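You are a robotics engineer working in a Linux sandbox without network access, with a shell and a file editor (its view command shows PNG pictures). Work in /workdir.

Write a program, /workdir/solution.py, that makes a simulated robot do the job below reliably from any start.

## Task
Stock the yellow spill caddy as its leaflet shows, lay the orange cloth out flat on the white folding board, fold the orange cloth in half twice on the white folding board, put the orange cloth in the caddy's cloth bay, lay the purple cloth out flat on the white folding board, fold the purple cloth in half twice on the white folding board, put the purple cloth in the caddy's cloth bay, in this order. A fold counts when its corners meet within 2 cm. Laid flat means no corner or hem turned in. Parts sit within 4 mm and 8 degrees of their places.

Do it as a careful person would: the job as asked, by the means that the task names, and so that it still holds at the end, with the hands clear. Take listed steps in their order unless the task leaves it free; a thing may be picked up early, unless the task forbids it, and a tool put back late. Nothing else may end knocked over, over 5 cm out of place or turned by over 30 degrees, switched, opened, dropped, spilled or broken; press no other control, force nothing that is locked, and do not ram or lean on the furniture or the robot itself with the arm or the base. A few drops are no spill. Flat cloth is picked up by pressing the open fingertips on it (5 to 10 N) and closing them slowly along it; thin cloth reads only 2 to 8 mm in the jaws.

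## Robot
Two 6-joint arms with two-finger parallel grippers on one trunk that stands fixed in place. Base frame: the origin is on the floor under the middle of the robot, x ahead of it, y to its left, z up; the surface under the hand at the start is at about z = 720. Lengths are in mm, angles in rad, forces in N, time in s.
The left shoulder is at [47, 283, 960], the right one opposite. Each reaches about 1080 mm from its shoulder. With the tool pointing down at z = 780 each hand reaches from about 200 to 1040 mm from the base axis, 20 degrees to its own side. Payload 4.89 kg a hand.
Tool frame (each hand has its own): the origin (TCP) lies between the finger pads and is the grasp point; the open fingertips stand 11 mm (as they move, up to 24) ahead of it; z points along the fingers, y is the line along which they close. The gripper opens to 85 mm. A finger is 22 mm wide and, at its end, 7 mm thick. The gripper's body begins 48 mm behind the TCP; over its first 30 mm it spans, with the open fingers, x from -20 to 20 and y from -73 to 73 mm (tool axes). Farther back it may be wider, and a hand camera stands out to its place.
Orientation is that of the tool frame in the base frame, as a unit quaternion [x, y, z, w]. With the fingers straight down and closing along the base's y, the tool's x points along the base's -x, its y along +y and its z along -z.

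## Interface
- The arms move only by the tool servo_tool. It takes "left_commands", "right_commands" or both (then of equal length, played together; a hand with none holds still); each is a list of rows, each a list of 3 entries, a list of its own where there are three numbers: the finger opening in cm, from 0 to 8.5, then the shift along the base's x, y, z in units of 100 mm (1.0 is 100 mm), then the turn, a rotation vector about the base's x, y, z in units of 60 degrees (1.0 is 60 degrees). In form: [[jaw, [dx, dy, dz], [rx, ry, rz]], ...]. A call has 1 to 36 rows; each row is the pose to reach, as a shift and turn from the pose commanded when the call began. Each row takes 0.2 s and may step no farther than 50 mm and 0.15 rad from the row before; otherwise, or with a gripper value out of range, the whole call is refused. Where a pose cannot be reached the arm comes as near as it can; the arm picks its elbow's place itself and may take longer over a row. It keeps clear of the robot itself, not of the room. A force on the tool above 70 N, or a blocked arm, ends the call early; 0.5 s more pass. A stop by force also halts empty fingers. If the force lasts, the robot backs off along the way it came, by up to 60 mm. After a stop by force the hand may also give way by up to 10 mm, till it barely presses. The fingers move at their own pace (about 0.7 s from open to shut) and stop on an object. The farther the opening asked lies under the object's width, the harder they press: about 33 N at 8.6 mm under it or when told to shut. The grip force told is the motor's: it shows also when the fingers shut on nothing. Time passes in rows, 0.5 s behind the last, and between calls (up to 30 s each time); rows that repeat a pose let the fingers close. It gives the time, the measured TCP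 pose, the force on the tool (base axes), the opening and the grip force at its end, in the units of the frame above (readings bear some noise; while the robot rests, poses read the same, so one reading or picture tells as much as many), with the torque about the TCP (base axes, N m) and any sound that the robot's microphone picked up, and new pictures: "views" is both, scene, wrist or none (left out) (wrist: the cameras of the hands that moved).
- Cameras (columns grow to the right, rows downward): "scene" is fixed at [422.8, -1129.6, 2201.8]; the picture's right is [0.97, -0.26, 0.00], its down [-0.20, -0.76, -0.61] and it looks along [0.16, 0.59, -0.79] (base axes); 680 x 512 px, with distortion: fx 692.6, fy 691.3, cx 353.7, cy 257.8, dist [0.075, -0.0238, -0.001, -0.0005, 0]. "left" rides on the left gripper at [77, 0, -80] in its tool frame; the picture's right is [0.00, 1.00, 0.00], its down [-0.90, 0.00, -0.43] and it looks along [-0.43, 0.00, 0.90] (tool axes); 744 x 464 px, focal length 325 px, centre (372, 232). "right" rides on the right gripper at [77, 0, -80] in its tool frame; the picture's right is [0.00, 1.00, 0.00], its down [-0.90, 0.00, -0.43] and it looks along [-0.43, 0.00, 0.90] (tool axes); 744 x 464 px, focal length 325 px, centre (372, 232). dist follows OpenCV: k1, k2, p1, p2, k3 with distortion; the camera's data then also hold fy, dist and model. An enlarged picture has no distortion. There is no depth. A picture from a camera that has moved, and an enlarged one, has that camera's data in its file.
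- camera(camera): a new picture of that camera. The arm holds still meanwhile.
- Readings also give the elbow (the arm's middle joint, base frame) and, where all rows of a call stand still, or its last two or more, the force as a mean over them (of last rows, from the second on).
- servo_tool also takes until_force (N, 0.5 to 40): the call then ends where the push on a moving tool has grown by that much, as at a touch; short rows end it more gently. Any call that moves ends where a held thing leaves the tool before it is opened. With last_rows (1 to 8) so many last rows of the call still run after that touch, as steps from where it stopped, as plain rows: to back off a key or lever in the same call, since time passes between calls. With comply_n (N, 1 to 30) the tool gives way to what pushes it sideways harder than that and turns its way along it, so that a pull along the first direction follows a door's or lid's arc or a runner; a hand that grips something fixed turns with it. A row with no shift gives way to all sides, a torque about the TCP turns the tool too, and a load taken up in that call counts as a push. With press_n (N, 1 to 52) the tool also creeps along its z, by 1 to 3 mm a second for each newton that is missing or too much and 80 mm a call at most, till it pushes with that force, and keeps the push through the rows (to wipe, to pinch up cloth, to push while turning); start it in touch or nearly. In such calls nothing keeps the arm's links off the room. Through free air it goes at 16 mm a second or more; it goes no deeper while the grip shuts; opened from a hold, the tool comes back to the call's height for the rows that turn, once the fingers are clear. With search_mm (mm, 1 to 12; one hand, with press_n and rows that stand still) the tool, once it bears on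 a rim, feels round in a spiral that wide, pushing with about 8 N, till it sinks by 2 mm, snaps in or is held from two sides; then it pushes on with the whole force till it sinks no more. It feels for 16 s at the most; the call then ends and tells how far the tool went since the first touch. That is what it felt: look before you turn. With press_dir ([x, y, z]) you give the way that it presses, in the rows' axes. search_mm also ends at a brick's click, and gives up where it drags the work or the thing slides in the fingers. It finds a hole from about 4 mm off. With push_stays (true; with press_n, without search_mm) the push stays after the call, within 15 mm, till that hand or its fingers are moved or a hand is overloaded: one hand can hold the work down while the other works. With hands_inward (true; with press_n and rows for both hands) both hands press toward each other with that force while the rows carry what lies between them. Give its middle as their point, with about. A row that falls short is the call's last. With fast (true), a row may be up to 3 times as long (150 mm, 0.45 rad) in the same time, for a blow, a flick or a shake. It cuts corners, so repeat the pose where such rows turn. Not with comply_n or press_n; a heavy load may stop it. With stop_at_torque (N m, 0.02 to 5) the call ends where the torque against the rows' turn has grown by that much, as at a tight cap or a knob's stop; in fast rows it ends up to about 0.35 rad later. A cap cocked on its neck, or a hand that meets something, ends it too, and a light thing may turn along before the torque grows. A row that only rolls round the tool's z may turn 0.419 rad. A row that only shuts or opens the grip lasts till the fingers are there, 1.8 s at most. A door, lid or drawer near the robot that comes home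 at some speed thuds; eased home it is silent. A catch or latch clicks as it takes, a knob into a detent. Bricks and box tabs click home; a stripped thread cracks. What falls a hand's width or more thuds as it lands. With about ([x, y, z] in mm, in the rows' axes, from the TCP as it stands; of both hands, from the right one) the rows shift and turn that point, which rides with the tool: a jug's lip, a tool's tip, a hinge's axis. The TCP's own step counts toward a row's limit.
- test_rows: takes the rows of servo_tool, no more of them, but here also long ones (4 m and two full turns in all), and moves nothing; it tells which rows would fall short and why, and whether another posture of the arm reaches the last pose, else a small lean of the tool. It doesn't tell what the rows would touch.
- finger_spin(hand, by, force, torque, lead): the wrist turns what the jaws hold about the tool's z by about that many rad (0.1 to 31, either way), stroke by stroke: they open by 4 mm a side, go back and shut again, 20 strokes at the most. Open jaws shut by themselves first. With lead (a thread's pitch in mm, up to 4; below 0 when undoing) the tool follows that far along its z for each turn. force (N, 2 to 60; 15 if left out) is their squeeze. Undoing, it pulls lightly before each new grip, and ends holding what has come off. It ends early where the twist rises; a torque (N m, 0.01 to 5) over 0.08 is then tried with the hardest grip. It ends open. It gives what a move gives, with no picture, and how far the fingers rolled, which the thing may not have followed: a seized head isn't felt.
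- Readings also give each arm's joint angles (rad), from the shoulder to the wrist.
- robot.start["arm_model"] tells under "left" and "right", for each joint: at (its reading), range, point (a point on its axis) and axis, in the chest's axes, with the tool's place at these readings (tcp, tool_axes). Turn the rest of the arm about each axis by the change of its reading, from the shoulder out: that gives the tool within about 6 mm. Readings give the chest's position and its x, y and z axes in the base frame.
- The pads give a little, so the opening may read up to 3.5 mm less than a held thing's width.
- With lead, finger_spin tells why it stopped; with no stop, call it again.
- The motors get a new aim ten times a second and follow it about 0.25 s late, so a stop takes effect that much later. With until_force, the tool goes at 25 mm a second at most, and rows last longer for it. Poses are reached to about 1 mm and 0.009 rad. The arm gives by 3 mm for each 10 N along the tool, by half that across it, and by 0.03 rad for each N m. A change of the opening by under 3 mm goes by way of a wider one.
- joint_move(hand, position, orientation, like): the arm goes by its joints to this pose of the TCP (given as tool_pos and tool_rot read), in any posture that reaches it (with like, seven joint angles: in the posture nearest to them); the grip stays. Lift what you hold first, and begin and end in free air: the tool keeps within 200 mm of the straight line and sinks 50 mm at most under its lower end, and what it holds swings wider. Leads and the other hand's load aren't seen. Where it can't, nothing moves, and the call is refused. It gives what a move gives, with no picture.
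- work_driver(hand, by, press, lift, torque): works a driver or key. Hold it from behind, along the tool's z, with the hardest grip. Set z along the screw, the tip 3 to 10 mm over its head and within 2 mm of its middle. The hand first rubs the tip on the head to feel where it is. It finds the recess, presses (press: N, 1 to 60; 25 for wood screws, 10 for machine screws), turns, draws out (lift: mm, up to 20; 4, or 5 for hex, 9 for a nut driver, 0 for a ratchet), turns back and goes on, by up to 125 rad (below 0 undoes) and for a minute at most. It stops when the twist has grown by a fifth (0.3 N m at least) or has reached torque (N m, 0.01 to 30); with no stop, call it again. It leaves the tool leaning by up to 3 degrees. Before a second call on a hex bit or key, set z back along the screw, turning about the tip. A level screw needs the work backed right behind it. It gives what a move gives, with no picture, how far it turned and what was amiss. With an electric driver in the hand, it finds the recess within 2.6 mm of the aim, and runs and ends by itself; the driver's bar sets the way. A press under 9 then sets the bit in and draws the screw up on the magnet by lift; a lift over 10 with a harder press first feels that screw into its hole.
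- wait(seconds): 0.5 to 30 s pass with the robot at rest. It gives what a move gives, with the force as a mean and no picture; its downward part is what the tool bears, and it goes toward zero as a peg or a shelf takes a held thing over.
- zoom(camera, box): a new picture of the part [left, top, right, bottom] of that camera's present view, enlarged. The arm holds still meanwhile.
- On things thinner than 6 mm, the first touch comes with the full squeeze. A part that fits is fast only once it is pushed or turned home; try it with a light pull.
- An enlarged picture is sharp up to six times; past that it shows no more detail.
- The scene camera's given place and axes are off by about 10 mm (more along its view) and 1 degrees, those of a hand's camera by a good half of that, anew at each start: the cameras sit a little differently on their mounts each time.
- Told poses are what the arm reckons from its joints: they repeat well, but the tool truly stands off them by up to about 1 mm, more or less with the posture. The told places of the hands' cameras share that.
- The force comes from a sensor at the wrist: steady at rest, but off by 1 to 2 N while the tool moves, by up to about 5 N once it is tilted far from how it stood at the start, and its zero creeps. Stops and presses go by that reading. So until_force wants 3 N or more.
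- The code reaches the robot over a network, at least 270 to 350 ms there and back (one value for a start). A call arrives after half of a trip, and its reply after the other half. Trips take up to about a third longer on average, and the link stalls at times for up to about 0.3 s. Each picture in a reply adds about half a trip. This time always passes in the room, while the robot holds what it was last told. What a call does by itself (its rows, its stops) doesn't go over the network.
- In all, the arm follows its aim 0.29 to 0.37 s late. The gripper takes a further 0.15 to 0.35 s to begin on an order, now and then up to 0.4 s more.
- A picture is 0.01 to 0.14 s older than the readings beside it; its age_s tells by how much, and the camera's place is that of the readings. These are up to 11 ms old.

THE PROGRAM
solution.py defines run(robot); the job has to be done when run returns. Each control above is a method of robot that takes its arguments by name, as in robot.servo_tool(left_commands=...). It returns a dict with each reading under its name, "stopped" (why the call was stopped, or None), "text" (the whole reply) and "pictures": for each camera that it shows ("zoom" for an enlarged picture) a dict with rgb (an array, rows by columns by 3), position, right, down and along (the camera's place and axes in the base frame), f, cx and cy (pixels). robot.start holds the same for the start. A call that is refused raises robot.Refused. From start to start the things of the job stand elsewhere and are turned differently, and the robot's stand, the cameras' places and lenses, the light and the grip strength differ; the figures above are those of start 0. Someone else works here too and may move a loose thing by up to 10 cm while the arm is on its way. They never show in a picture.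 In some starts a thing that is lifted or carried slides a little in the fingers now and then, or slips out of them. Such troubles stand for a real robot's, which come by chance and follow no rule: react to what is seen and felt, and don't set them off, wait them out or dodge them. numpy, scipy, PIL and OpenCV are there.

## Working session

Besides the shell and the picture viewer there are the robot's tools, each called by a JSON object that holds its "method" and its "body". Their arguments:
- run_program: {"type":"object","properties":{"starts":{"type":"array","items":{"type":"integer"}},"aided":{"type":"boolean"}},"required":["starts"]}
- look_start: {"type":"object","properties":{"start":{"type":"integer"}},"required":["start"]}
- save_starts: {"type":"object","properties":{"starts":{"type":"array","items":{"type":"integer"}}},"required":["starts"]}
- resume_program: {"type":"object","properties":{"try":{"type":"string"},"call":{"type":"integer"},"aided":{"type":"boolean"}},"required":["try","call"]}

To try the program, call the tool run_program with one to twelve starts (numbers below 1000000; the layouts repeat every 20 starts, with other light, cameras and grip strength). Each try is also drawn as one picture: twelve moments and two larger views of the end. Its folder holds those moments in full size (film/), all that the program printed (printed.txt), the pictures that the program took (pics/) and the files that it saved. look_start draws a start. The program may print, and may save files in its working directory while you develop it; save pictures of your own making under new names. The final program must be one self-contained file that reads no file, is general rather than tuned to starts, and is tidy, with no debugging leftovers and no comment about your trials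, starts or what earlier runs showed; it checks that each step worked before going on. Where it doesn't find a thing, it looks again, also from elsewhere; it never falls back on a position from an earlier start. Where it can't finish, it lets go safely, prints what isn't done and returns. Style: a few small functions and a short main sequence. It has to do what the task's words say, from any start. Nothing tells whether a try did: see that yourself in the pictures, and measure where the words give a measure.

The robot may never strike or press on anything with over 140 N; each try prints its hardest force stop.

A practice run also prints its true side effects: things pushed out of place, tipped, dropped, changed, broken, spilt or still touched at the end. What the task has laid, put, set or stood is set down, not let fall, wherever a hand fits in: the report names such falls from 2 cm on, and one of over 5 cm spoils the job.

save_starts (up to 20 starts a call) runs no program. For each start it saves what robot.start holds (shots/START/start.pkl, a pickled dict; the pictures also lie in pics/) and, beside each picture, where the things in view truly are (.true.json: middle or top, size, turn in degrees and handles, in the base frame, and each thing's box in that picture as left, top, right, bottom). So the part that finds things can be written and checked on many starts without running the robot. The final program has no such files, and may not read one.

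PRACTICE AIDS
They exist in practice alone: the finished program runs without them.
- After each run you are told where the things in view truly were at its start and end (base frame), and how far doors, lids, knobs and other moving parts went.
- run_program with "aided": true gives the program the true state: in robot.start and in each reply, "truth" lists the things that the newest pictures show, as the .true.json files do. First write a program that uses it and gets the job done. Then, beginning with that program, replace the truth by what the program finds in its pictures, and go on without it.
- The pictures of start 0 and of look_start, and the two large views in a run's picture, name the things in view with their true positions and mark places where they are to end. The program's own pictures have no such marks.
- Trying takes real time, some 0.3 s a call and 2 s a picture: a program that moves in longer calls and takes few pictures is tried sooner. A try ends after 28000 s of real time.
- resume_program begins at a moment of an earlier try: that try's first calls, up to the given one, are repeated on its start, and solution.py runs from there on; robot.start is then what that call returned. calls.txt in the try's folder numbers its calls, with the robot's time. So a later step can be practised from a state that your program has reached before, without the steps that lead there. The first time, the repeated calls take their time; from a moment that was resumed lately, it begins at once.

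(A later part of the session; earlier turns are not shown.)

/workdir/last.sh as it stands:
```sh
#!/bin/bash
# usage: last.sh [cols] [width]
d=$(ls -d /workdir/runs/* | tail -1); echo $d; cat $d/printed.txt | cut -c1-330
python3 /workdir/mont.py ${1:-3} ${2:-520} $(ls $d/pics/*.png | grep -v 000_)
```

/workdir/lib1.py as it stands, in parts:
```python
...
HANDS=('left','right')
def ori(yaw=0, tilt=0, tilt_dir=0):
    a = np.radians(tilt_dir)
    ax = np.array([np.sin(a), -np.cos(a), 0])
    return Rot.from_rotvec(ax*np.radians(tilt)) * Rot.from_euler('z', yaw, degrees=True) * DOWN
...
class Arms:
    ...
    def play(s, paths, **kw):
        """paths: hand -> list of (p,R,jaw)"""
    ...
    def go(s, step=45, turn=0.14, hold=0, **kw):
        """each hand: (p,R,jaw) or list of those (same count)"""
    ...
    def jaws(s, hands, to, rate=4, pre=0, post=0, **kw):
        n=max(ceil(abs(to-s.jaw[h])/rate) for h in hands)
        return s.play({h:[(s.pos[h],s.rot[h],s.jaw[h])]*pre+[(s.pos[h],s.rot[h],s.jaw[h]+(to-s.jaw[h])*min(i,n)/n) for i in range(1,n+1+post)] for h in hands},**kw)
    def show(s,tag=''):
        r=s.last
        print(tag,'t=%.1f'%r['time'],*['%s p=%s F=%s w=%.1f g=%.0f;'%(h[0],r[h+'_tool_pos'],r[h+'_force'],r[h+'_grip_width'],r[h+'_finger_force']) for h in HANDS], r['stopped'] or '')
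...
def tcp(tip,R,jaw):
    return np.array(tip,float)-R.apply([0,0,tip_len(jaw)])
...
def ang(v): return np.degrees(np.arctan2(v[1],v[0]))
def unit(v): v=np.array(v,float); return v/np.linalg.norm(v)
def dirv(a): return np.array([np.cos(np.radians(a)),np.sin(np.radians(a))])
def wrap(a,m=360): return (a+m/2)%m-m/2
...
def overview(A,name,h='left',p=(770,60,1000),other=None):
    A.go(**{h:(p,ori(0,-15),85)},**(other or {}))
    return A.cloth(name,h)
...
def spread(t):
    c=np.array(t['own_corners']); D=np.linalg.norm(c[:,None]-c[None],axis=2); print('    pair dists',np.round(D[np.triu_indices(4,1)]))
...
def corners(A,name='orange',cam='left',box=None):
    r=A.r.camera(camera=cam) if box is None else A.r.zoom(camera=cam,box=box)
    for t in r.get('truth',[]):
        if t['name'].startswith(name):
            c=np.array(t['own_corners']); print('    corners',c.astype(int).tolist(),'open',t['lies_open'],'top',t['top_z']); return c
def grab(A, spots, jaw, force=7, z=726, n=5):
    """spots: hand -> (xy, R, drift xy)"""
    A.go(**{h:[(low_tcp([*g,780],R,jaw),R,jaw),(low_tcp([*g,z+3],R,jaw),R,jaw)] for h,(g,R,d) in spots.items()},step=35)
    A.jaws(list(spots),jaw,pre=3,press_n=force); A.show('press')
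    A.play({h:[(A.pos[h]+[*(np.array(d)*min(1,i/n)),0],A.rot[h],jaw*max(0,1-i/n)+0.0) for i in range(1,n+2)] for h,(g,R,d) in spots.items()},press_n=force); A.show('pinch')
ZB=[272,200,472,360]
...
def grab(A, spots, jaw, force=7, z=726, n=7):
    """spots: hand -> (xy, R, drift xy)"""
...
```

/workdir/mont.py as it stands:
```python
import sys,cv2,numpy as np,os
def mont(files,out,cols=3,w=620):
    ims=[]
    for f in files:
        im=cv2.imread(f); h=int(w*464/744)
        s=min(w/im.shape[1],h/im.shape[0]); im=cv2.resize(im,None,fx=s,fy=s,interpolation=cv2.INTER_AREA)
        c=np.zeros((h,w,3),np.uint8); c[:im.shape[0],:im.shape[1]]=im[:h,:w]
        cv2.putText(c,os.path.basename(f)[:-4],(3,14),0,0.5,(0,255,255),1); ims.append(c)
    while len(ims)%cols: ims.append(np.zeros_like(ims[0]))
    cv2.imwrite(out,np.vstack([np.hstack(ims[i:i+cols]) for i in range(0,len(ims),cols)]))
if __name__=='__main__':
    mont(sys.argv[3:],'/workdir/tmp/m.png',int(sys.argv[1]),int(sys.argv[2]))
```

View /workdir/tmp/m.png

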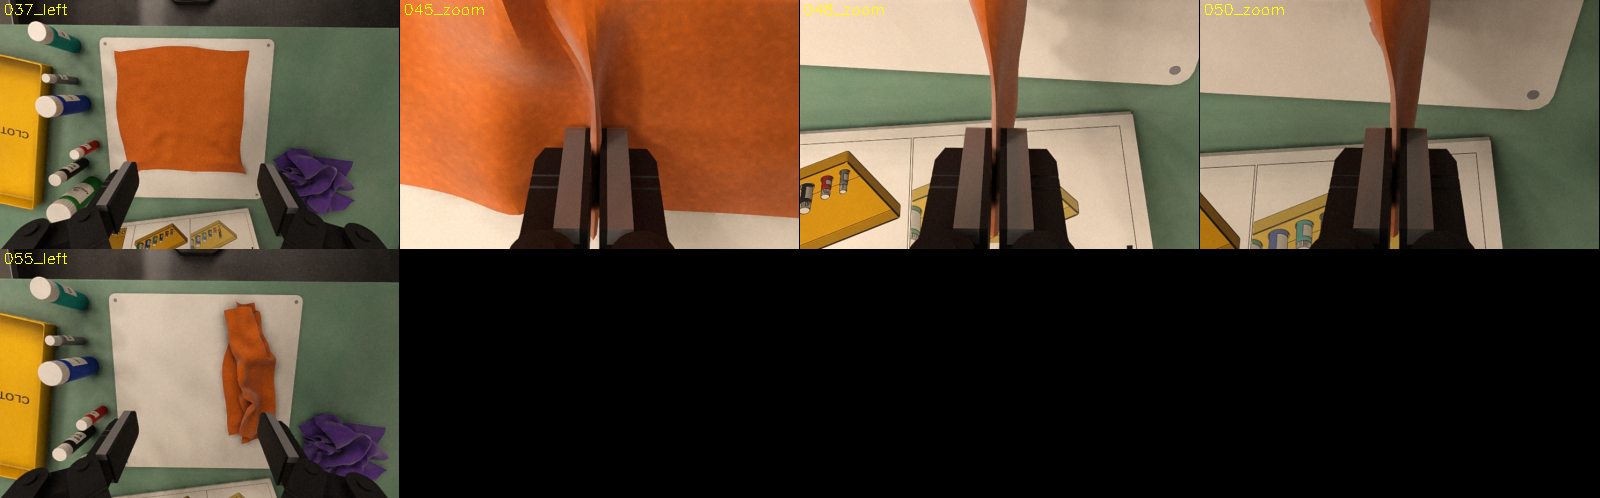

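```bash
cd /workdir; tail -17 runs/023_start0/calls.txt; cat lib1.py > solution.py; cat >> solution.py <<'EOF'
def run(robot):
    A = Arms(robot)
    t0=time.time()
    A.jaw={h:0 for h in HANDS}
    corners(A,box=ZB)
    # let go loosely, then press and spread
    A.go(**{h:(A.pos[h]-[0,0,3],None,None) for h in HANDS}); A.show('down')
    A.jaws(HANDS,0,pre=2,press_n=3); A.show('press')
    S={'left':1,'right':-1}
    A.play({h:[(A.pos[h]+[0,S[h]*i*1.0,0],A.rot[h],i*7) for i in range(1,7)]+[(A.pos[h]+[0,S[h]*6,0],A.rot[h],42)]*2 for h in HANDS},press_n=3,views='wrist'); A.show('spread')
    corners(A,box=ZB)
    A.go(**{h:(A.pos[h]+[0,0,60],None,None) for h in HANDS},step=25)
    t=overview(A,'orange',p=(740,30,930),other={'right':([650,-350,1000],ori(0),85)}); spread(t)
    print(time.time()-t0)
EOF
```

```text
23 73.9 s camera
24 77.4 s servo_tool
25 80.1 s servo_tool
26 81.9 s servo_tool
27 84.5 s servo_tool
28 86.2 s servo_tool
29 87.8 s servo_tool
30 89.4 s servo_tool
31 94.0 s servo_tool
32 94.4 s zoom
33 100.0 s servo_tool
34 100.7 s camera
35 103.3 s servo_tool
36 105.4 s servo_tool
37 107.4 s servo_tool
38 110.1 s servo_tool
39 110.4 s camera
```

{"method": "resume_program", "body": {"try": "runs/023_start0", "call": 35, "aided": true}}

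```text
start 0: the program ran to its end; ended at 116 s after 8 calls; force stops 0; side effects: none; picture: runs/030_start0/film.png
truly, at the start (base frame, mm): spill caddy middle [798.0, -406.0, 735.0], turned -102.0 degrees; granule shaker middle [936.0, -196.0, 772.0], turned -97.0 degrees; degreaser bottle middle [741.0, -199.0, 767.0], turned -84.0 degrees; glove tube middle [620.0, -204.0, 762.0], turned -105.0 degrees; waste bag tube middle [879.0, -211.0, 762.0], turned -90.0 degrees; test strip tube middle [834.0, -180.0, 755.0], turned -93.0 degrees; bag tie tube middle [692.0, -209.0, 757.0], turned -108.0 degrees; orange cloth middle [704.0, 321.0, 736.0], its own corners [[745.0, 402.0, 721.0], [621.0, 398.0, 721.0], [648.0, 230.0, 724.0], [787.0, 245.0, 747.0]], 34% lying open; white folding board top [785.0, 30.0, 723.0], turned -90.0 degrees; caddy's cloth bay top [805.0, -376.0, 724.0], turned -102.0 degrees; purple cloth middle [919.0, 318.0, 733.0], its own corners [[958.0, 425.0, 732.0], [866.0, 414.0, 721.0], [864.0, 229.0, 721.0], [1009.0, 255.0, 721.0]], 34% lying open
truly, at the end (base frame, mm): spill caddy middle [798.0, -406.0, 735.0], turned -102.0 degrees; granule shaker middle [936.0, -196.0, 772.0], turned -97.0 degrees; degreaser bottle middle [741.0, -199.0, 767.0], turned -84.0 degrees; glove tube middle [620.0, -204.0, 762.0], turned -105.0 degrees; waste bag tube middle [879.0, -211.0, 762.0], turned -90.0 degrees; test strip tube middle [834.0, -180.0, 755.0], turned -93.0 degrees; bag tie tube middle [692.0, -209.0, 757.0], turned -108.0 degrees; orange cloth middle [769.0, 40.0, 727.0], its own corners [[696.0, 184.0, 728.0], [704.0, 179.0, 729.0], [703.0, -90.0, 725.0], [707.0, -95.0, 724.0]], 50% lying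 open; white folding board top [785.0, 30.0, 723.0], turned -90.0 degrees; caddy's cloth bay top [805.0, -376.0, 724.0], turned -102.0 degrees; purple cloth middle [919.0, 318.0, 733.0], its own corners [[958.0, 425.0, 732.0], [866.0, 414.0, 721.0], [864.0, 229.0, 721.0], [1009.0, 255.0, 721.0]], 34% lying open; spill kit leaflet middle [1116.0, -14.0, 853.0], turned -81.0 degrees
    corners [[696, 182, 728], [700, 169, 737], [704, -89, 728], [706, -95, 725]] open 0.48 top 749.0
down t=105.4 l p=[723.6, 152.8, 750.4] F=[0.0, -0.7, 0.3] w=2.7 g=4; r p=[725.4, -65.6, 751.0] F=[0.5, 0.1, 0.5] w=2.7 g=4; 
press t=107.0 l p=[723.6, 152.9, 748.9] F=[-0.3, -0.5, 3.2] w=2.7 g=4; r p=[725.5, -65.4, 749.7] F=[-0.5, -0.7, 3.8] w=2.7 g=5; 
spread t=109.8 l p=[723.3, 158.8, 747.3] F=[0.5, -1.2, 2.1] w=42.9 g=0; r p=[725.5, -71.5, 748.0] F=[-0.3, 0.0, 1.8] w=41.6 g=0; 
    corners [[695, 184, 727], [704, 179, 727], [701, -88, 724], [707, -96, 725]] open 0.51 top 743.0
    {'centre': [769, 40, 727], 'top_z': 743.0, 'own_corners': [[696, 184, 728], [704, 179, 729], [703, -90, 725], [707, -95, 724]], 'lies_open': 0.5}
    pair dists [  9. 274. 279. 269. 274.   6.]
39.66447114944458
```

```bash
cd /workdir; ./last.sh 3 520 >/dev/null
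```

```text
(no output)
```

View /workdir/tmp/m.png

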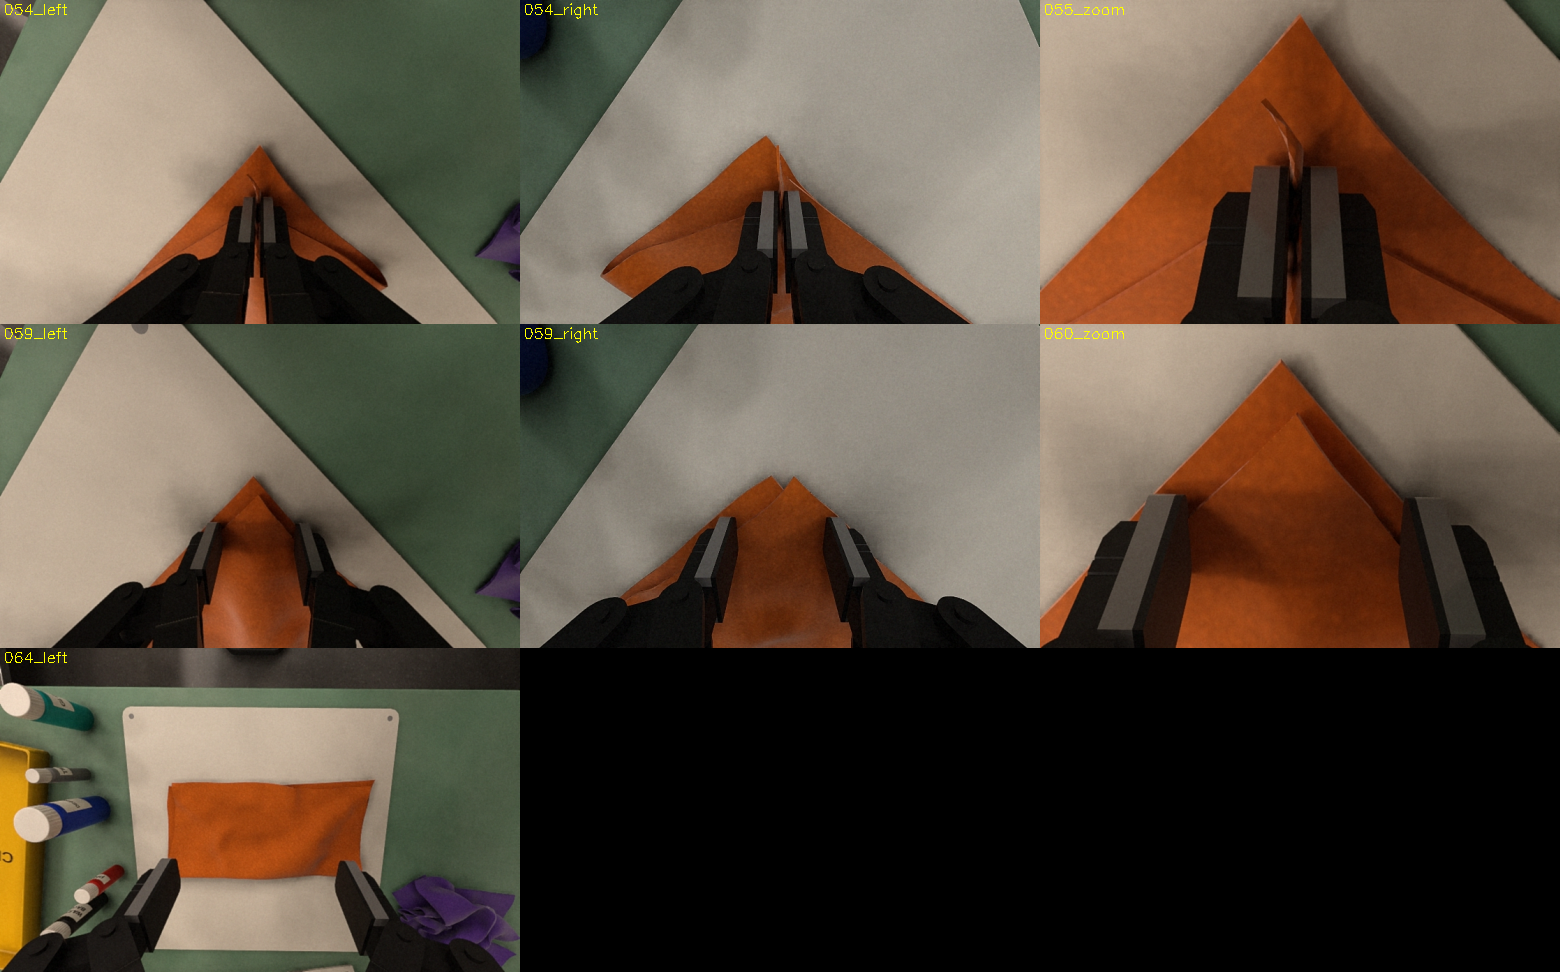

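```bash
cd /workdir; cat >> lib1.py <<'EOF'
SG={'left':1,'right':-1}
def rz(a): return Rot.from_euler('z',a,degrees=True)
def unpinch(A,hands,jaw=42,out=None,force=3,views=None):
    V={'views':views} if views else {}
    A.jaws(hands,0,pre=2,press_n=force); A.show('press')
    out=out or {h:np.zeros(2) for h in hands}
    A.play({h:[(A.pos[h]+[*(out[h]*min(1,i/6)),0]+A.rot[h].apply([0.15*(i%2),0,0]),A.rot[h],jaw*min(1,i/6)) for i in range(1,9)] for h in hands},press_n=force,**V); A.show('spread')
    A.go(**{h:(A.pos[h]+[0,0,60],None,None) for h in hands},step=25)
def foldB(A,C,head,edge_mid,lean=0,k=21,jaw=38,force=8,z=724,lying=None,name='orange',views=None):
    """C: hand->corner xy; head: heading for the lay; edge_mid: where the lying edge should land"""
    V={'views':views} if views else {}
    e=unit(C['left']-C['right']); n=np.array([e[1],-e[0]]); a0=ang(n)
    g={h:C[h]+k*n-SG[h]*k*e for h in HANDS}
    R={h:ori(a0-SG[h]*45,lean,a0-SG[h]*45) for h in HANDS}
    A.go(**{h:([*(g[h]+SG[h]*30*e),860],R[h],jaw) for h in HANDS})
    grab(A,{h:(g[h],R[h],-SG[h]*e*jaw*0.35) for h in HANDS},jaw=jaw,force=force,z=z)
    corners(A,name,box=ZB)
    z0={h:A.pos[h][2]-2 for h in HANDS}
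    A.go(**{h:(A.pos[h]+[0,0,25],None,None) for h in HANDS},hold=1)
    tips={h:A.pos[h]+A.rot[h].apply([0,0,24]) for h in HANDS}
    w=np.linalg.norm((tips['left']-tips['right'])[:2])/2+3
    m0=(tips['left']+tips['right'])[:2]/2
    def pose(h,m,a,zz):
        Rn=rz(a-a0)*R[h]; p=tcp([*(m+SG[h]*w*dirv(a+90)),0],Rn,0); p[2]=z0[h]+zz
        return (p,Rn,None)
    def both(pts,**kw):
        r=A.go(**{h:[pose(h,*p) for p in pts] for h in HANDS},**kw); assert not r['stopped'] and 'out of reach' not in r['text']
    N=dirv(head); M=np.array(edge_mid,float)
    both([(m0+30*n,a0,100),(m0+90*n,a0,290),(M-64*N,head,290)],step=30,hold=3); A.show('hang'); corners(A,name,box=ZB)
    both([(M+s*N,head,zz) for s,zz in [(-44,255),(36,185),(116,130),(96,100),(46,65)]],step=18,**V); A.show('half')
    c=corners(A,name,box=ZB)
    lo=c[np.argsort(c[:,2])[:2],:2]
    if lying=='left': a=head; mid=lo.mean(0)-dirv(a+90)*(w+k+7)
    else:
        lo=lo[np.argsort(-lo@dirv(head+90))]; mid=lo.mean(0); a=ang(lo[0]-lo[1])-90
    T=mid+dirv(a)*(k-2)
    both([(T+dirv(a)*8,a,20),(T,a,4)],step=15,**V); A.show('laid'); corners(A,name,box=ZB)
    unpinch(A,HANDS,jaw=jaw+4,out={h:SG[h]*dirv(a+90)*8 for h in HANDS},views=views)
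    return mid,a
EOF
cat lib1.py > solution.py; cat >> solution.py <<'EOF'
def run(robot):
    A = Arms(robot)
    t0=time.time()
    FL,NL,NR,FR=np.array([[899, 169], [628, 159], [631, -120], [906, -102]],float)
    mid,a=foldB(A,{'left':NL,'right':NR},-50,np.array([772,45])-dirv(-50)*68)
    A.go(right=([650,-250,950],ori(45),60))
    t=overview(A,'orange',p=(740,40,960)); spread(t)
    c=np.array(t['own_corners'])[:,:2]; o=(c[2]+c[3])/2; a=ang((c[0]+c[1])/2-o)-90
    foldB(A,{'left':o,'right':o+dirv(a)*133},0,[700,0],lean=18,jaw=40,force=10,z=727,lying='left',views='wrist')
    A.go(right=([650,-350,1000],ori(0),85))
    t=overview(A,'orange',p=(760,0,900)); spread(t)
    print(time.time()-t0)
EOF
```

```text
(no output)
```

{"method": "resume_program", "body": {"try": "runs/008_start0", "call": 23, "aided": true}}

```text
start 0: the program ran to its end; ended at 157 s after 39 calls; force stops 0; side effects: none; picture: runs/031_start0/film.png
truly, at the start (base frame, mm): spill caddy middle [798.0, -406.0, 735.0], turned -102.0 degrees; granule shaker middle [936.0, -196.0, 772.0], turned -97.0 degrees; degreaser bottle middle [741.0, -199.0, 767.0], turned -84.0 degrees; glove tube middle [620.0, -204.0, 762.0], turned -105.0 degrees; waste bag tube middle [879.0, -211.0, 762.0], turned -90.0 degrees; test strip tube middle [834.0, -180.0, 755.0], turned -93.0 degrees; bag tie tube middle [692.0, -209.0, 757.0], turned -108.0 degrees; orange cloth middle [704.0, 321.0, 736.0], its own corners [[745.0, 402.0, 721.0], [621.0, 398.0, 721.0], [648.0, 230.0, 724.0], [787.0, 245.0, 747.0]], 34% lying open; white folding board top [785.0, 30.0, 723.0], turned -90.0 degrees; caddy's cloth bay top [805.0, -376.0, 724.0], turned -102.0 degrees; purple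 cloth middle [919.0, 318.0, 733.0], its own corners [[958.0, 425.0, 732.0], [866.0, 414.0, 721.0], [864.0, 229.0, 721.0], [1009.0, 255.0, 721.0]], 34% lying open
truly, at the end (base frame, mm): spill caddy middle [798.0, -406.0, 735.0], turned -102.0 degrees; granule shaker middle [936.0, -196.0, 772.0], turned -97.0 degrees; degreaser bottle middle [741.0, -199.0, 767.0], turned -84.0 degrees; glove tube middle [620.0, -204.0, 762.0], turned -105.0 degrees; waste bag tube middle [879.0, -211.0, 762.0], turned -90.0 degrees; test strip tube middle [834.0, -180.0, 755.0], turned -93.0 degrees; bag tie tube middle [692.0, -209.0, 757.0], turned -108.0 degrees; orange cloth middle [746.0, -3.0, 732.0], its own corners [[644.0, 28.0, 724.0], [721.0, 77.0, 726.0], [683.0, 64.0, 727.0], [677.0, 56.0, 729.0]], 28% lying open; white folding board top [785.0, 30.0, 723.0], turned -90.0 degrees; caddy's cloth bay top [805.0, -376.0, 724.0], turned -102.0 degrees; purple cloth middle [919.0, 318.0, 733.0], its own corners [[958.0, 425.0, 732.0], [866.0, 414.0, 721.0], [864.0, 229.0, 721.0], [1009.0, 255.0, 721.0]], 34% lying open; spill kit leaflet middle [1116.0, -14.0, 853.0], turned -81.0 degrees
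846, 160, 803], [643, -6, 788], [635, 15, 724]] open 0.5 top 803.0
laid t=101.5 l p=[832.6, 161.9, 752.4] F=[-0.1, -0.7, -0.1] w=2.4 g=32; r p=[669.5, 19.4, 752.1] F=[0.7, -0.7, 0.1] w=2.4 g=28; 
    corners [[839, 201, 726], [837, 191, 741], [638, 20, 727], [635, 13, 724]] open 0.48 top 752.0
press t=103.7 l p=[832.6, 161.7, 749.2] F=[-0.1, -0.4, 2.7] w=2.4 g=33; r p=[669.4, 19.4, 750.0] F=[0.8, -0.7, 2.0] w=2.4 g=28; 
spread t=106.3 l p=[838.5, 166.6, 747.6] F=[-0.1, -0.6, 1.8] w=42.1 g=0; r p=[663.8, 14.2, 748.0] F=[0.6, -0.3, 1.6] w=42.1 g=0; 
    {'centre': [777, 55, 727], 'top_z': 743.0, 'own_corners': [[835, 204, 729], [840, 197, 731], [635, 19, 726], [635, 12, 724]], 'lies_open': 0.52}
    pair dists [  9. 272. 277. 272. 276.   7.]
press t=122.0 l p=[661.1, 14.4, 748.7] F=[-2.1, -0.3, 9.6] w=40.5 g=2; r p=[726.0, -57.4, 748.9] F=[-0.4, -2.3, 10.9] w=40.8 g=1; 
pinch t=125.0 l p=[669.2, 5.4, 750.3] F=[-5.5, 5.7, 9.5] w=2.7 g=33; r p=[718.5, -49.5, 750.5] F=[5.5, -5.4, 8.8] w=3.2 g=5; 
unload t=126.6 l p=[669.4, 5.7, 750.9] F=[-4.3, 5.7, 1.6] w=2.7 g=33; r p=[718.0, -49.1, 751.4] F=[3.6, -6.1, 0.3] w=3.2 g=4; 
again t=128.4 l p=[669.5, 5.7, 750.9] F=[-3.8, 5.3, 1.0] w=2.7 g=32; r p=[717.3, -49.3, 751.6] F=[3.4, -5.8, 0.7] w=2.4 g=33; 
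    corners [[835, 190, 729], [840, 182, 731], [646, 8, 736], [647, 5, 737]] open 0.43 top 752.0
hang t=135.2 l p=[630.7, 38.2, 1040.3] F=[-0.9, 1.6, 1.0] w=2.7 g=33; r p=[629.1, -37.4, 1038.8] F=[1.0, -2.1, -0.6] w=2.4 g=33; 
    corners [[645, 69, 763], [672, 78, 796], [615, 55, 1026], [611, 47, 1026]] open 0.11 top 1035.0
half t=141.2 l p=[741.1, 37.6, 813.1] F=[-0.5, -1.9, 0.2] w=2.7 g=33; r p=[741.7, -38.7, 815.5] F=[0.3, 0.7, 0.4] w=2.4 g=33; 
    corners [[649, 32, 724], [721, 77, 726], [726, 55, 798], [722, 47, 799]] open 0.26 top 808.0
laid t=144.3 l p=[698.7, 31.8, 753.4] F=[0.6, -3.8, 0.4] w=2.7 g=32; r p=[698.8, -45.4, 754.8] F=[1.0, 3.2, 3.1] w=2.4 g=33; 
    corners [[645, 29, 728], [720, 78, 725], [683, 49, 739], [679, 41, 740]] open 0.25 top 757.0
press t=146.8 l p=[699.7, 31.3, 751.8] F=[-1.0, -2.8, 4.9] w=2.7 g=33; r p=[698.6, -45.5, 754.9] F=[1.3, 2.6, 3.0] w=2.4 g=33; 
spread t=149.4 l p=[699.5, 40.0, 748.9] F=[-0.4, -1.1, 1.2] w=44.3 g=0; r p=[698.6, -54.2, 753.0] F=[-0.4, -0.2, 0.4] w=44.0 g=0; 
    {'centre': [746, -3, 732], 'top_z': 754.0, 'own_corners': [[644, 28, 724], [721, 77, 726], [683, 64, 727], [677, 56, 729]], 'lies_open': 0.28}
    pair dists [91. 53. 44. 40. 49. 10.]
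287.8881051540375
```

```bash
cd /workdir; ./last.sh 4 400 | head -22
```

```text
/workdir/runs/031_start0
press t=81.0 l p=[649.9, 138.4, 746.7] F=[0.2, -0.2, 9.0] w=38.9 g=1; r p=[652.0, -98.5, 747.1] F=[-1.3, -0.9, 7.2] w=38.9 g=1; 
pinch t=84.0 l p=[650.3, 125.1, 748.3] F=[-0.9, 1.3, 6.9] w=2.4 g=34; r p=[651.9, -85.8, 748.7] F=[-1.1, -1.7, 7.4] w=2.4 g=28; 
unload t=85.6 l p=[649.9, 125.2, 750.1] F=[0.0, -0.4, -0.3] w=2.4 g=33; r p=[651.7, -85.6, 750.1] F=[0.1, -0.6, -0.1] w=2.4 g=28; 
    corners [[887, 175, 724], [628, 143, 740], [631, -109, 725], [895, -106, 724]] open 0.87 top 747.0
hang t=92.8 l p=[769.7, 215.7, 1037.7] F=[-0.4, -0.9, -0.3] w=2.4 g=33; r p=[604.0, 76.9, 1037.9] F=[0.4, -0.2, -0.3] w=2.4 g=28; 
    corners [[811, 227, 789], [775, 244, 1027], [572, 78, 1013], [600, 55, 786]] open 0.21 top 1027.0
half t=98.7 l p=[841.0, 131.7, 813.7] F=[-0.4, -0.4, -0.5] w=2.4 g=33; r p=[674.6, -7.5, 812.8] F=[0.6, 0.0, 0.0] w=2.4 g=28; 
    corners [[842, 195, 729], [846, 160, 803], [643, -6, 788], [635, 15, 724]] open 0.5 top 803.0
laid t=101.5 l p=[832.6, 161.9, 752.4] F=[-0.1, -0.7, -0.1] w=2.4 g=32; r p=[669.5, 19.4, 752.1] F=[0.7, -0.7, 0.1] w=2.4 g=28; 
    corners [[839, 201, 726], [837, 191, 741], [638, 20, 727], [635, 13, 724]] open 0.48 top 752.0
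press t=103.7 l p=[832.6, 161.7, 749.2] F=[-0.1, -0.4, 2.7] w=2.4 g=33; r p=[669.4, 19.4, 750.0] F=[0.8, -0.7, 2.0] w=2.4 g=28; 
spread t=106.3 l p=[838.5, 166.6, 747.6] F=[-0.1, -0.6, 1.8] w=42.1 g=0; r p=[663.8, 14.2, 748.0] F=[0.6, -0.3, 1.6] w=42.1 g=0; 
    {'centre': [777, 55, 727], 'top_z': 743.0, 'own_corners': [[835, 204, 729], [840, 197, 731], [635, 19, 726], [635, 12, 724]], 'lies_open': 0.52}
    pair dists [  9. 272. 277. 272. 276.   7.]
press t=122.0 l p=[661.1, 14.4, 748.7] F=[-2.1, -0.3, 9.6] w=40.5 g=2; r p=[726.0, -57.4, 748.9] F=[-0.4, -2.3, 10.9] w=40.8 g=1; 
pinch t=125.0 l p=[669.2, 5.4, 750.3] F=[-5.5, 5.7, 9.5] w=2.7 g=33; r p=[718.5, -49.5, 750.5] F=[5.5, -5.4, 8.8] w=3.2 g=5; 
unload t=126.6 l p=[669.4, 5.7, 750.9] F=[-4.3, 5.7, 1.6] w=2.7 g=33; r p=[718.0, -49.1, 751.4] F=[3.6, -6.1, 0.3] w=3.2 g=4; 
again t=128.4 l p=[669.5, 5.7, 750.9] F=[-3.8, 5.3, 1.0] w=2.7 g=32; r p=[717.3, -49.3, 751.6] F=[3.4, -5.8, 0.7] w=2.4 g=33; 
    corners [[835, 190, 729], [840, 182, 731], [646, 8, 736], [647, 5, 737]] open 0.43 top 752.0
hang t=135.2 l p=[630.7, 38.2, 1040.3] F=[-0.9, 1.6, 1.0] w=2.7 g=33; r p=[629.1, -37.4, 1038.8] F=[1.0, -2.1, -0.6] w=2.4 g=33; 
    corners [[645, 69, 763], [672, 78, 796], [615, 55, 1026], [611, 47, 1026]] open 0.11 top 1035.0
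```

View /workdir/tmp/m.png

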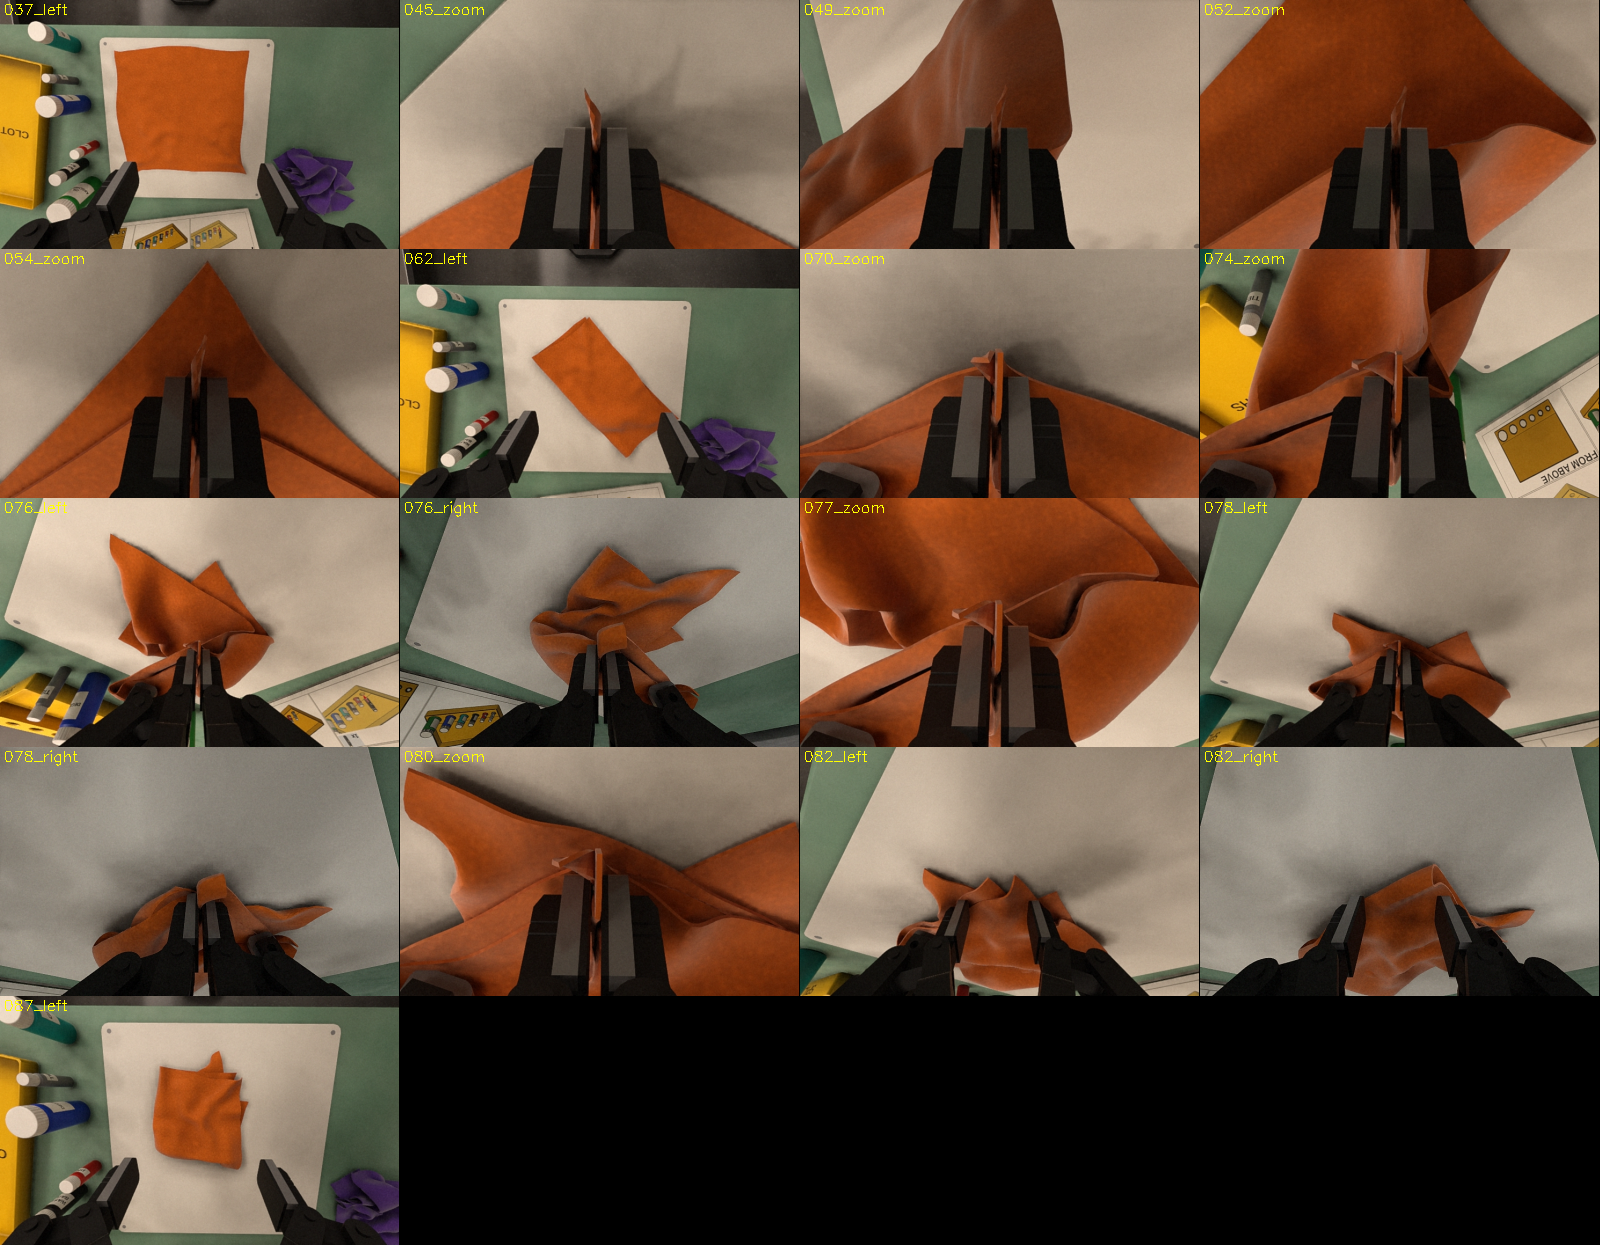

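```bash
cd /workdir; sed -n 24,46p runs/031_start0/calls.txt | tr '\n' ';'; cat >> lib1.py <<'EOF'
def fold2(A,ga,gb,head,M,lean=15,jaw=56,force=10,z=727,H=160,name='orange',views=None,s0=-105,s1=110):
    """ga: left spot, gb: right spot; head: lay direction; M: board point"""
    V={'views':views} if views else {}
    g={'left':ga,'right':gb}; e=unit(ga-gb); a0=ang(e)-90
    R={h:ori(a0-SG[h]*90,lean,a0-SG[h]*90) for h in HANDS}
    A.go(**{h:([*(g[h]+SG[h]*40*e),860],R[h],jaw) for h in HANDS})
    grab(A,{h:(g[h],R[h],[0,0]) for h in g},jaw=jaw,force=force,z=z)
    corners(A,name,box=ZB); corners(A,name,'right',box=ZB)
    z0={h:A.pos[h][2]-2 for h in HANDS}
    tips={h:A.pos[h]+A.rot[h].apply([0,0,24]) for h in HANDS}
    w=np.linalg.norm((tips['left']-tips['right'])[:2])/2; m0=(tips['left']+tips['right'])[:2]/2
    def pose(h,m,a,zz):
        Rn=rz(a-a0)*R[h]; p=tcp([*(m+SG[h]*w*dirv(a+90)),0],Rn,0); p[2]=z0[h]+zz
        return (p,Rn,None)
    def both(pts,**kw):
        r=A.go(**{h:[pose(h,*p) for p in pts] for h in HANDS},**kw); assert not r['stopped'] and 'out of reach' not in r['text']
    N=dirv(head); M=np.array(M,float); hd=a0+wrap(head-a0,180)
    both([(m0,a0,20),(m0,a0,H),(M+s0*N,hd,H)],step=28,hold=3,**V); A.show('hang'); corners(A,name,box=ZB)
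    both([(M+s*N,hd,zz) for s,zz in [(s0+25,H-25),(s0+125,45),(s1-30,14),(s1,7)]],step=20,**V); A.show('laid'); corners(A,name,box=ZB)
    d=np.array([*N,0])
    A.go(**{h:[(None,None,30)]*3+[(A.pos[h]+d*25+[0,0,8],None,None),(A.pos[h]+d*35+[0,0,70],None,None)] for h in g},step=20)
EOF
cat lib1.py > solution.py; cat >> solution.py <<'EOF'
def run(robot):
    A = Arms(robot)
    t0=time.time()
    c=corners(A)[:,:2]; o1,o2=(c[0]+c[1])/2,(c[2]+c[3])/2; a=ang(o1-o2)-90; m=(o1+o2)/2
    fold2(A,m+dirv(a)*18,m+dirv(a)*115,0,[760,0],views='wrist')
    A.go(right=([650,-350,1000],ori(0),85))
    t=overview(A,'orange',p=(760,0,900)); spread(t)
    print(time.time()-t0)
EOF
```

```text
24 77.4 s servo_tool;25 79.2 s servo_tool;26 81.0 s servo_tool;27 84.0 s servo_tool;28 85.6 s servo_tool;29 86.0 s zoom;30 87.6 s servo_tool;31 92.8 s servo_tool;32 93.2 s zoom;33 98.7 s servo_tool;34 99.1 s zoom;35 101.5 s servo_tool;36 101.9 s zoom;37 103.7 s servo_tool;38 106.3 s servo_tool;39 107.9 s servo_tool;40 111.2 s servo_tool;41 114.6 s servo_tool;42 115.0 s camera;43 118.4 s servo_tool;44 120.2 s servo_tool;45 122.0 s servo_tool;46 125.0 s servo_tool;
```

{"method": "resume_program", "body": {"try": "runs/031_start0", "call": 42, "aided": true}}

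```text
start 0: the program ran to its end; ended at 159 s after 17 calls; force stops 0; side effects: none; picture: runs/032_start0/film.png
truly, at the start (base frame, mm): spill caddy middle [798.0, -406.0, 735.0], turned -102.0 degrees; granule shaker middle [936.0, -196.0, 772.0], turned -97.0 degrees; degreaser bottle middle [741.0, -199.0, 767.0], turned -84.0 degrees; glove tube middle [620.0, -204.0, 762.0], turned -105.0 degrees; waste bag tube middle [879.0, -211.0, 762.0], turned -90.0 degrees; test strip tube middle [834.0, -180.0, 755.0], turned -93.0 degrees; bag tie tube middle [692.0, -209.0, 757.0], turned -108.0 degrees; orange cloth middle [704.0, 321.0, 736.0], its own corners [[745.0, 402.0, 721.0], [621.0, 398.0, 721.0], [648.0, 230.0, 724.0], [787.0, 245.0, 747.0]], 34% lying open; white folding board top [785.0, 30.0, 723.0], turned -90.0 degrees; caddy's cloth bay top [805.0, -376.0, 724.0], turned -102.0 degrees; purple cloth middle [919.0, 318.0, 733.0], its own corners [[958.0, 425.0, 732.0], [866.0, 414.0, 721.0], [864.0, 229.0, 721.0], [1009.0, 255.0, 721.0]], 34% lying open
truly, at the end (base frame, mm): spill caddy middle [798.0, -406.0, 735.0], turned -102.0 degrees; granule shaker middle [936.0, -196.0, 772.0], turned -97.0 degrees; degreaser bottle middle [741.0, -199.0, 767.0], turned -84.0 degrees; glove tube middle [620.0, -204.0, 762.0], turned -105.0 degrees; waste bag tube middle [879.0, -211.0, 762.0], turned -90.0 degrees; test strip tube middle [834.0, -180.0, 755.0], turned -93.0 degrees; bag tie tube middle [692.0, -209.0, 757.0], turned -108.0 degrees; orange cloth middle [832.0, -1.0, 730.0], its own corners [[765.0, 67.0, 724.0], [806.0, 71.0, 725.0], [760.0, 67.0, 729.0], [764.0, 60.0, 730.0]], 27% lying open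; white folding board top [785.0, 30.0, 723.0], turned -90.0 degrees; caddy's cloth bay top [805.0, -376.0, 724.0], turned -102.0 degrees; purple cloth middle [919.0, 318.0, 733.0], its own corners [[958.0, 425.0, 732.0], [866.0, 414.0, 721.0], [864.0, 229.0, 721.0], [1009.0, 255.0, 721.0]], 34% lying open; spill kit leaflet middle [1116.0, -14.0, 853.0], turned -81.0 degrees
    corners [[835, 204, 729], [840, 197, 731], [635, 19, 726], [635, 12, 724]] open 0.52 top 743.0
press t=123.2 l p=[747.3, 96.6, 745.9] F=[-1.7, 0.5, 9.8] w=57.2 g=3; r p=[816.3, 20.8, 746.8] F=[1.4, -0.7, 7.3] w=56.4 g=2; 
pinch t=132.8 l p=[747.2, 96.9, 750.9] F=[0.7, -0.9, 10.4] w=7.6 g=4; r p=[816.3, 20.9, 751.1] F=[-1.7, -0.5, 10.4] w=7.3 g=4; 
unload t=135.1 l p=[746.2, 96.3, 751.0] F=[0.6, -0.3, 3.9] w=7.3 g=3; r p=[816.2, 21.1, 751.3] F=[0.2, 0.2, 3.2] w=3.2 g=31; 
again t=137.5 l p=[746.1, 96.5, 751.3] F=[1.0, -1.1, 3.2] w=4.1 g=32; r p=[816.1, 21.2, 751.3] F=[0.4, 0.2, 3.3] w=3.2 g=32; 
    corners [[818, 183, 727], [823, 176, 727], [656, 35, 726], [661, 32, 724]] open 0.4 top 755.0
    corners [[818, 183, 727], [823, 176, 727], [656, 35, 726], [661, 32, 724]] open 0.4 top 755.0
hang t=142.8 l p=[654.8, 51.6, 907.0] F=[0.4, -1.7, -0.6] w=4.1 g=33; r p=[654.6, -51.5, 907.6] F=[0.1, 1.0, -0.2] w=3.2 g=32; 
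    corners [[681, 55, 767], [678, 47, 773], [641, 58, 772], [657, 51, 772]] open 0.11 top 911.0
laid t=147.7 l p=[869.5, 51.5, 756.6] F=[-0.3, -1.4, 1.5] w=4.1 g=33; r p=[869.8, -52.3, 756.4] F=[-0.7, 1.2, 1.9] w=3.2 g=32; 
    corners [[765, 67, 724], [807, 71, 725], [757, 67, 729], [764, 60, 730]] open 0.23 top 760.0
    {'centre': [832, -1, 730], 'top_z': 751.0, 'own_corners': [[765, 67, 724], [806, 71, 725], [760, 67, 729], [764, 60, 730]], 'lies_open': 0.27}
    pair dists [41.  7.  9. 46. 44.  8.]
184.30366349220276
```

```bash
cd /workdir; ./last.sh 4 400 | head -6
```

```text
/workdir/runs/032_start0
    corners [[835, 204, 729], [840, 197, 731], [635, 19, 726], [635, 12, 724]] open 0.52 top 743.0
press t=123.2 l p=[747.3, 96.6, 745.9] F=[-1.7, 0.5, 9.8] w=57.2 g=3; r p=[816.3, 20.8, 746.8] F=[1.4, -0.7, 7.3] w=56.4 g=2; 
pinch t=132.8 l p=[747.2, 96.9, 750.9] F=[0.7, -0.9, 10.4] w=7.6 g=4; r p=[816.3, 20.9, 751.1] F=[-1.7, -0.5, 10.4] w=7.3 g=4; 
unload t=135.1 l p=[746.2, 96.3, 751.0] F=[0.6, -0.3, 3.9] w=7.3 g=3; r p=[816.2, 21.1, 751.3] F=[0.2, 0.2, 3.2] w=3.2 g=31; 
again t=137.5 l p=[746.1, 96.5, 751.3] F=[1.0, -1.1, 3.2] w=4.1 g=32; r p=[816.1, 21.2, 751.3] F=[0.4, 0.2, 3.3] w=3.2 g=32; 
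```

View /workdir/tmp/m.png

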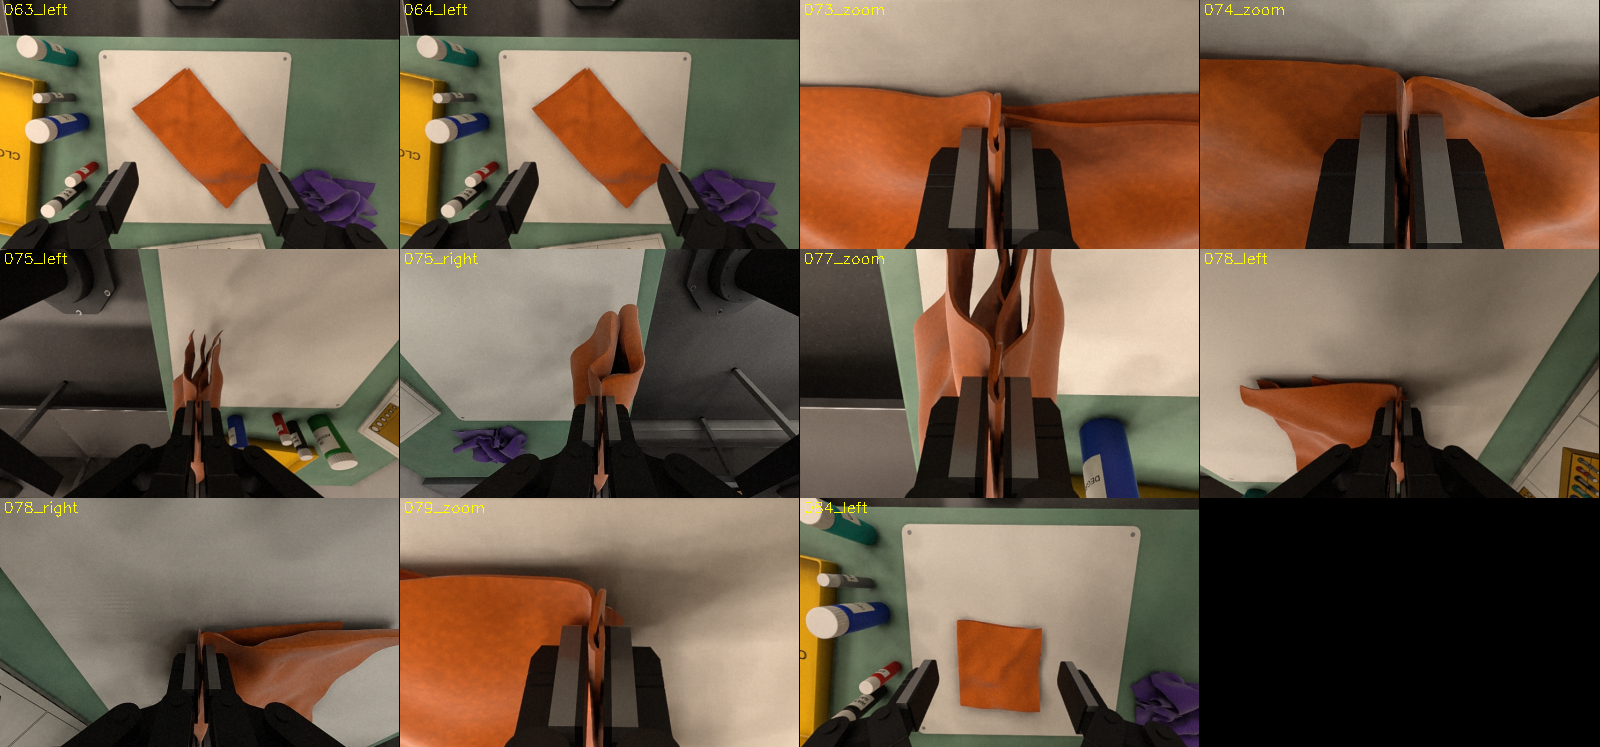

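```bash
cd /workdir; sed -n 42,60p runs/032_start0/calls.txt | tr '\n' ';'; cat lib1.py > solution.py; cat >> solution.py <<'EOF'
def run(robot):
    A = Arms(robot)
    t0=time.time()
    P=dict(A.pos)
    def both(pts,**kw):
        r=A.go(**{h:[([x,P[h][1],749+z],None,None) for x,z in pts] for h in HANDS},**kw); assert not r['stopped'] and 'out of reach' not in r['text']
    both([(525,160),(525,60)],step=28,hold=2); A.show('low'); corners(A,box=ZB)
    both([(600,40)],step=20,views='wrist'); corners(A,box=ZB)
    both([(700,25),(780,12),(800,7)],step=20,views='wrist'); A.show('laid'); corners(A,box=ZB)
    d=np.array([1,0,0])
    A.go(**{h:[(None,None,30)]*3+[(A.pos[h]+d*25+[0,0,8],None,None),(A.pos[h]+d*35+[0,0,70],None,None)] for h in HANDS},step=20)
    A.go(right=([650,-350,1000],ori(0),85))
    t=overview(A,'orange',p=(740,0,900)); spread(t)
    print(time.time()-t0)
EOF
```

```text
42 115.0 s camera;43 115.5 s camera;44 119.4 s servo_tool;45 121.3 s servo_tool;46 123.2 s servo_tool;47 132.8 s servo_tool;48 135.1 s servo_tool;49 137.5 s servo_tool;50 137.9 s zoom;51 138.4 s zoom;52 142.8 s servo_tool;53 143.4 s zoom;54 147.7 s servo_tool;55 148.4 s zoom;56 151.9 s servo_tool;57 155.3 s servo_tool;58 158.8 s servo_tool;59 159.1 s camera;
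```

```bash
cd /workdir; sed -i 's/    P=dict(A.pos)/    P=dict(A.pos); A.jaw={h:0 for h in HANDS}/' solution.py
```

```text
(no output)
```

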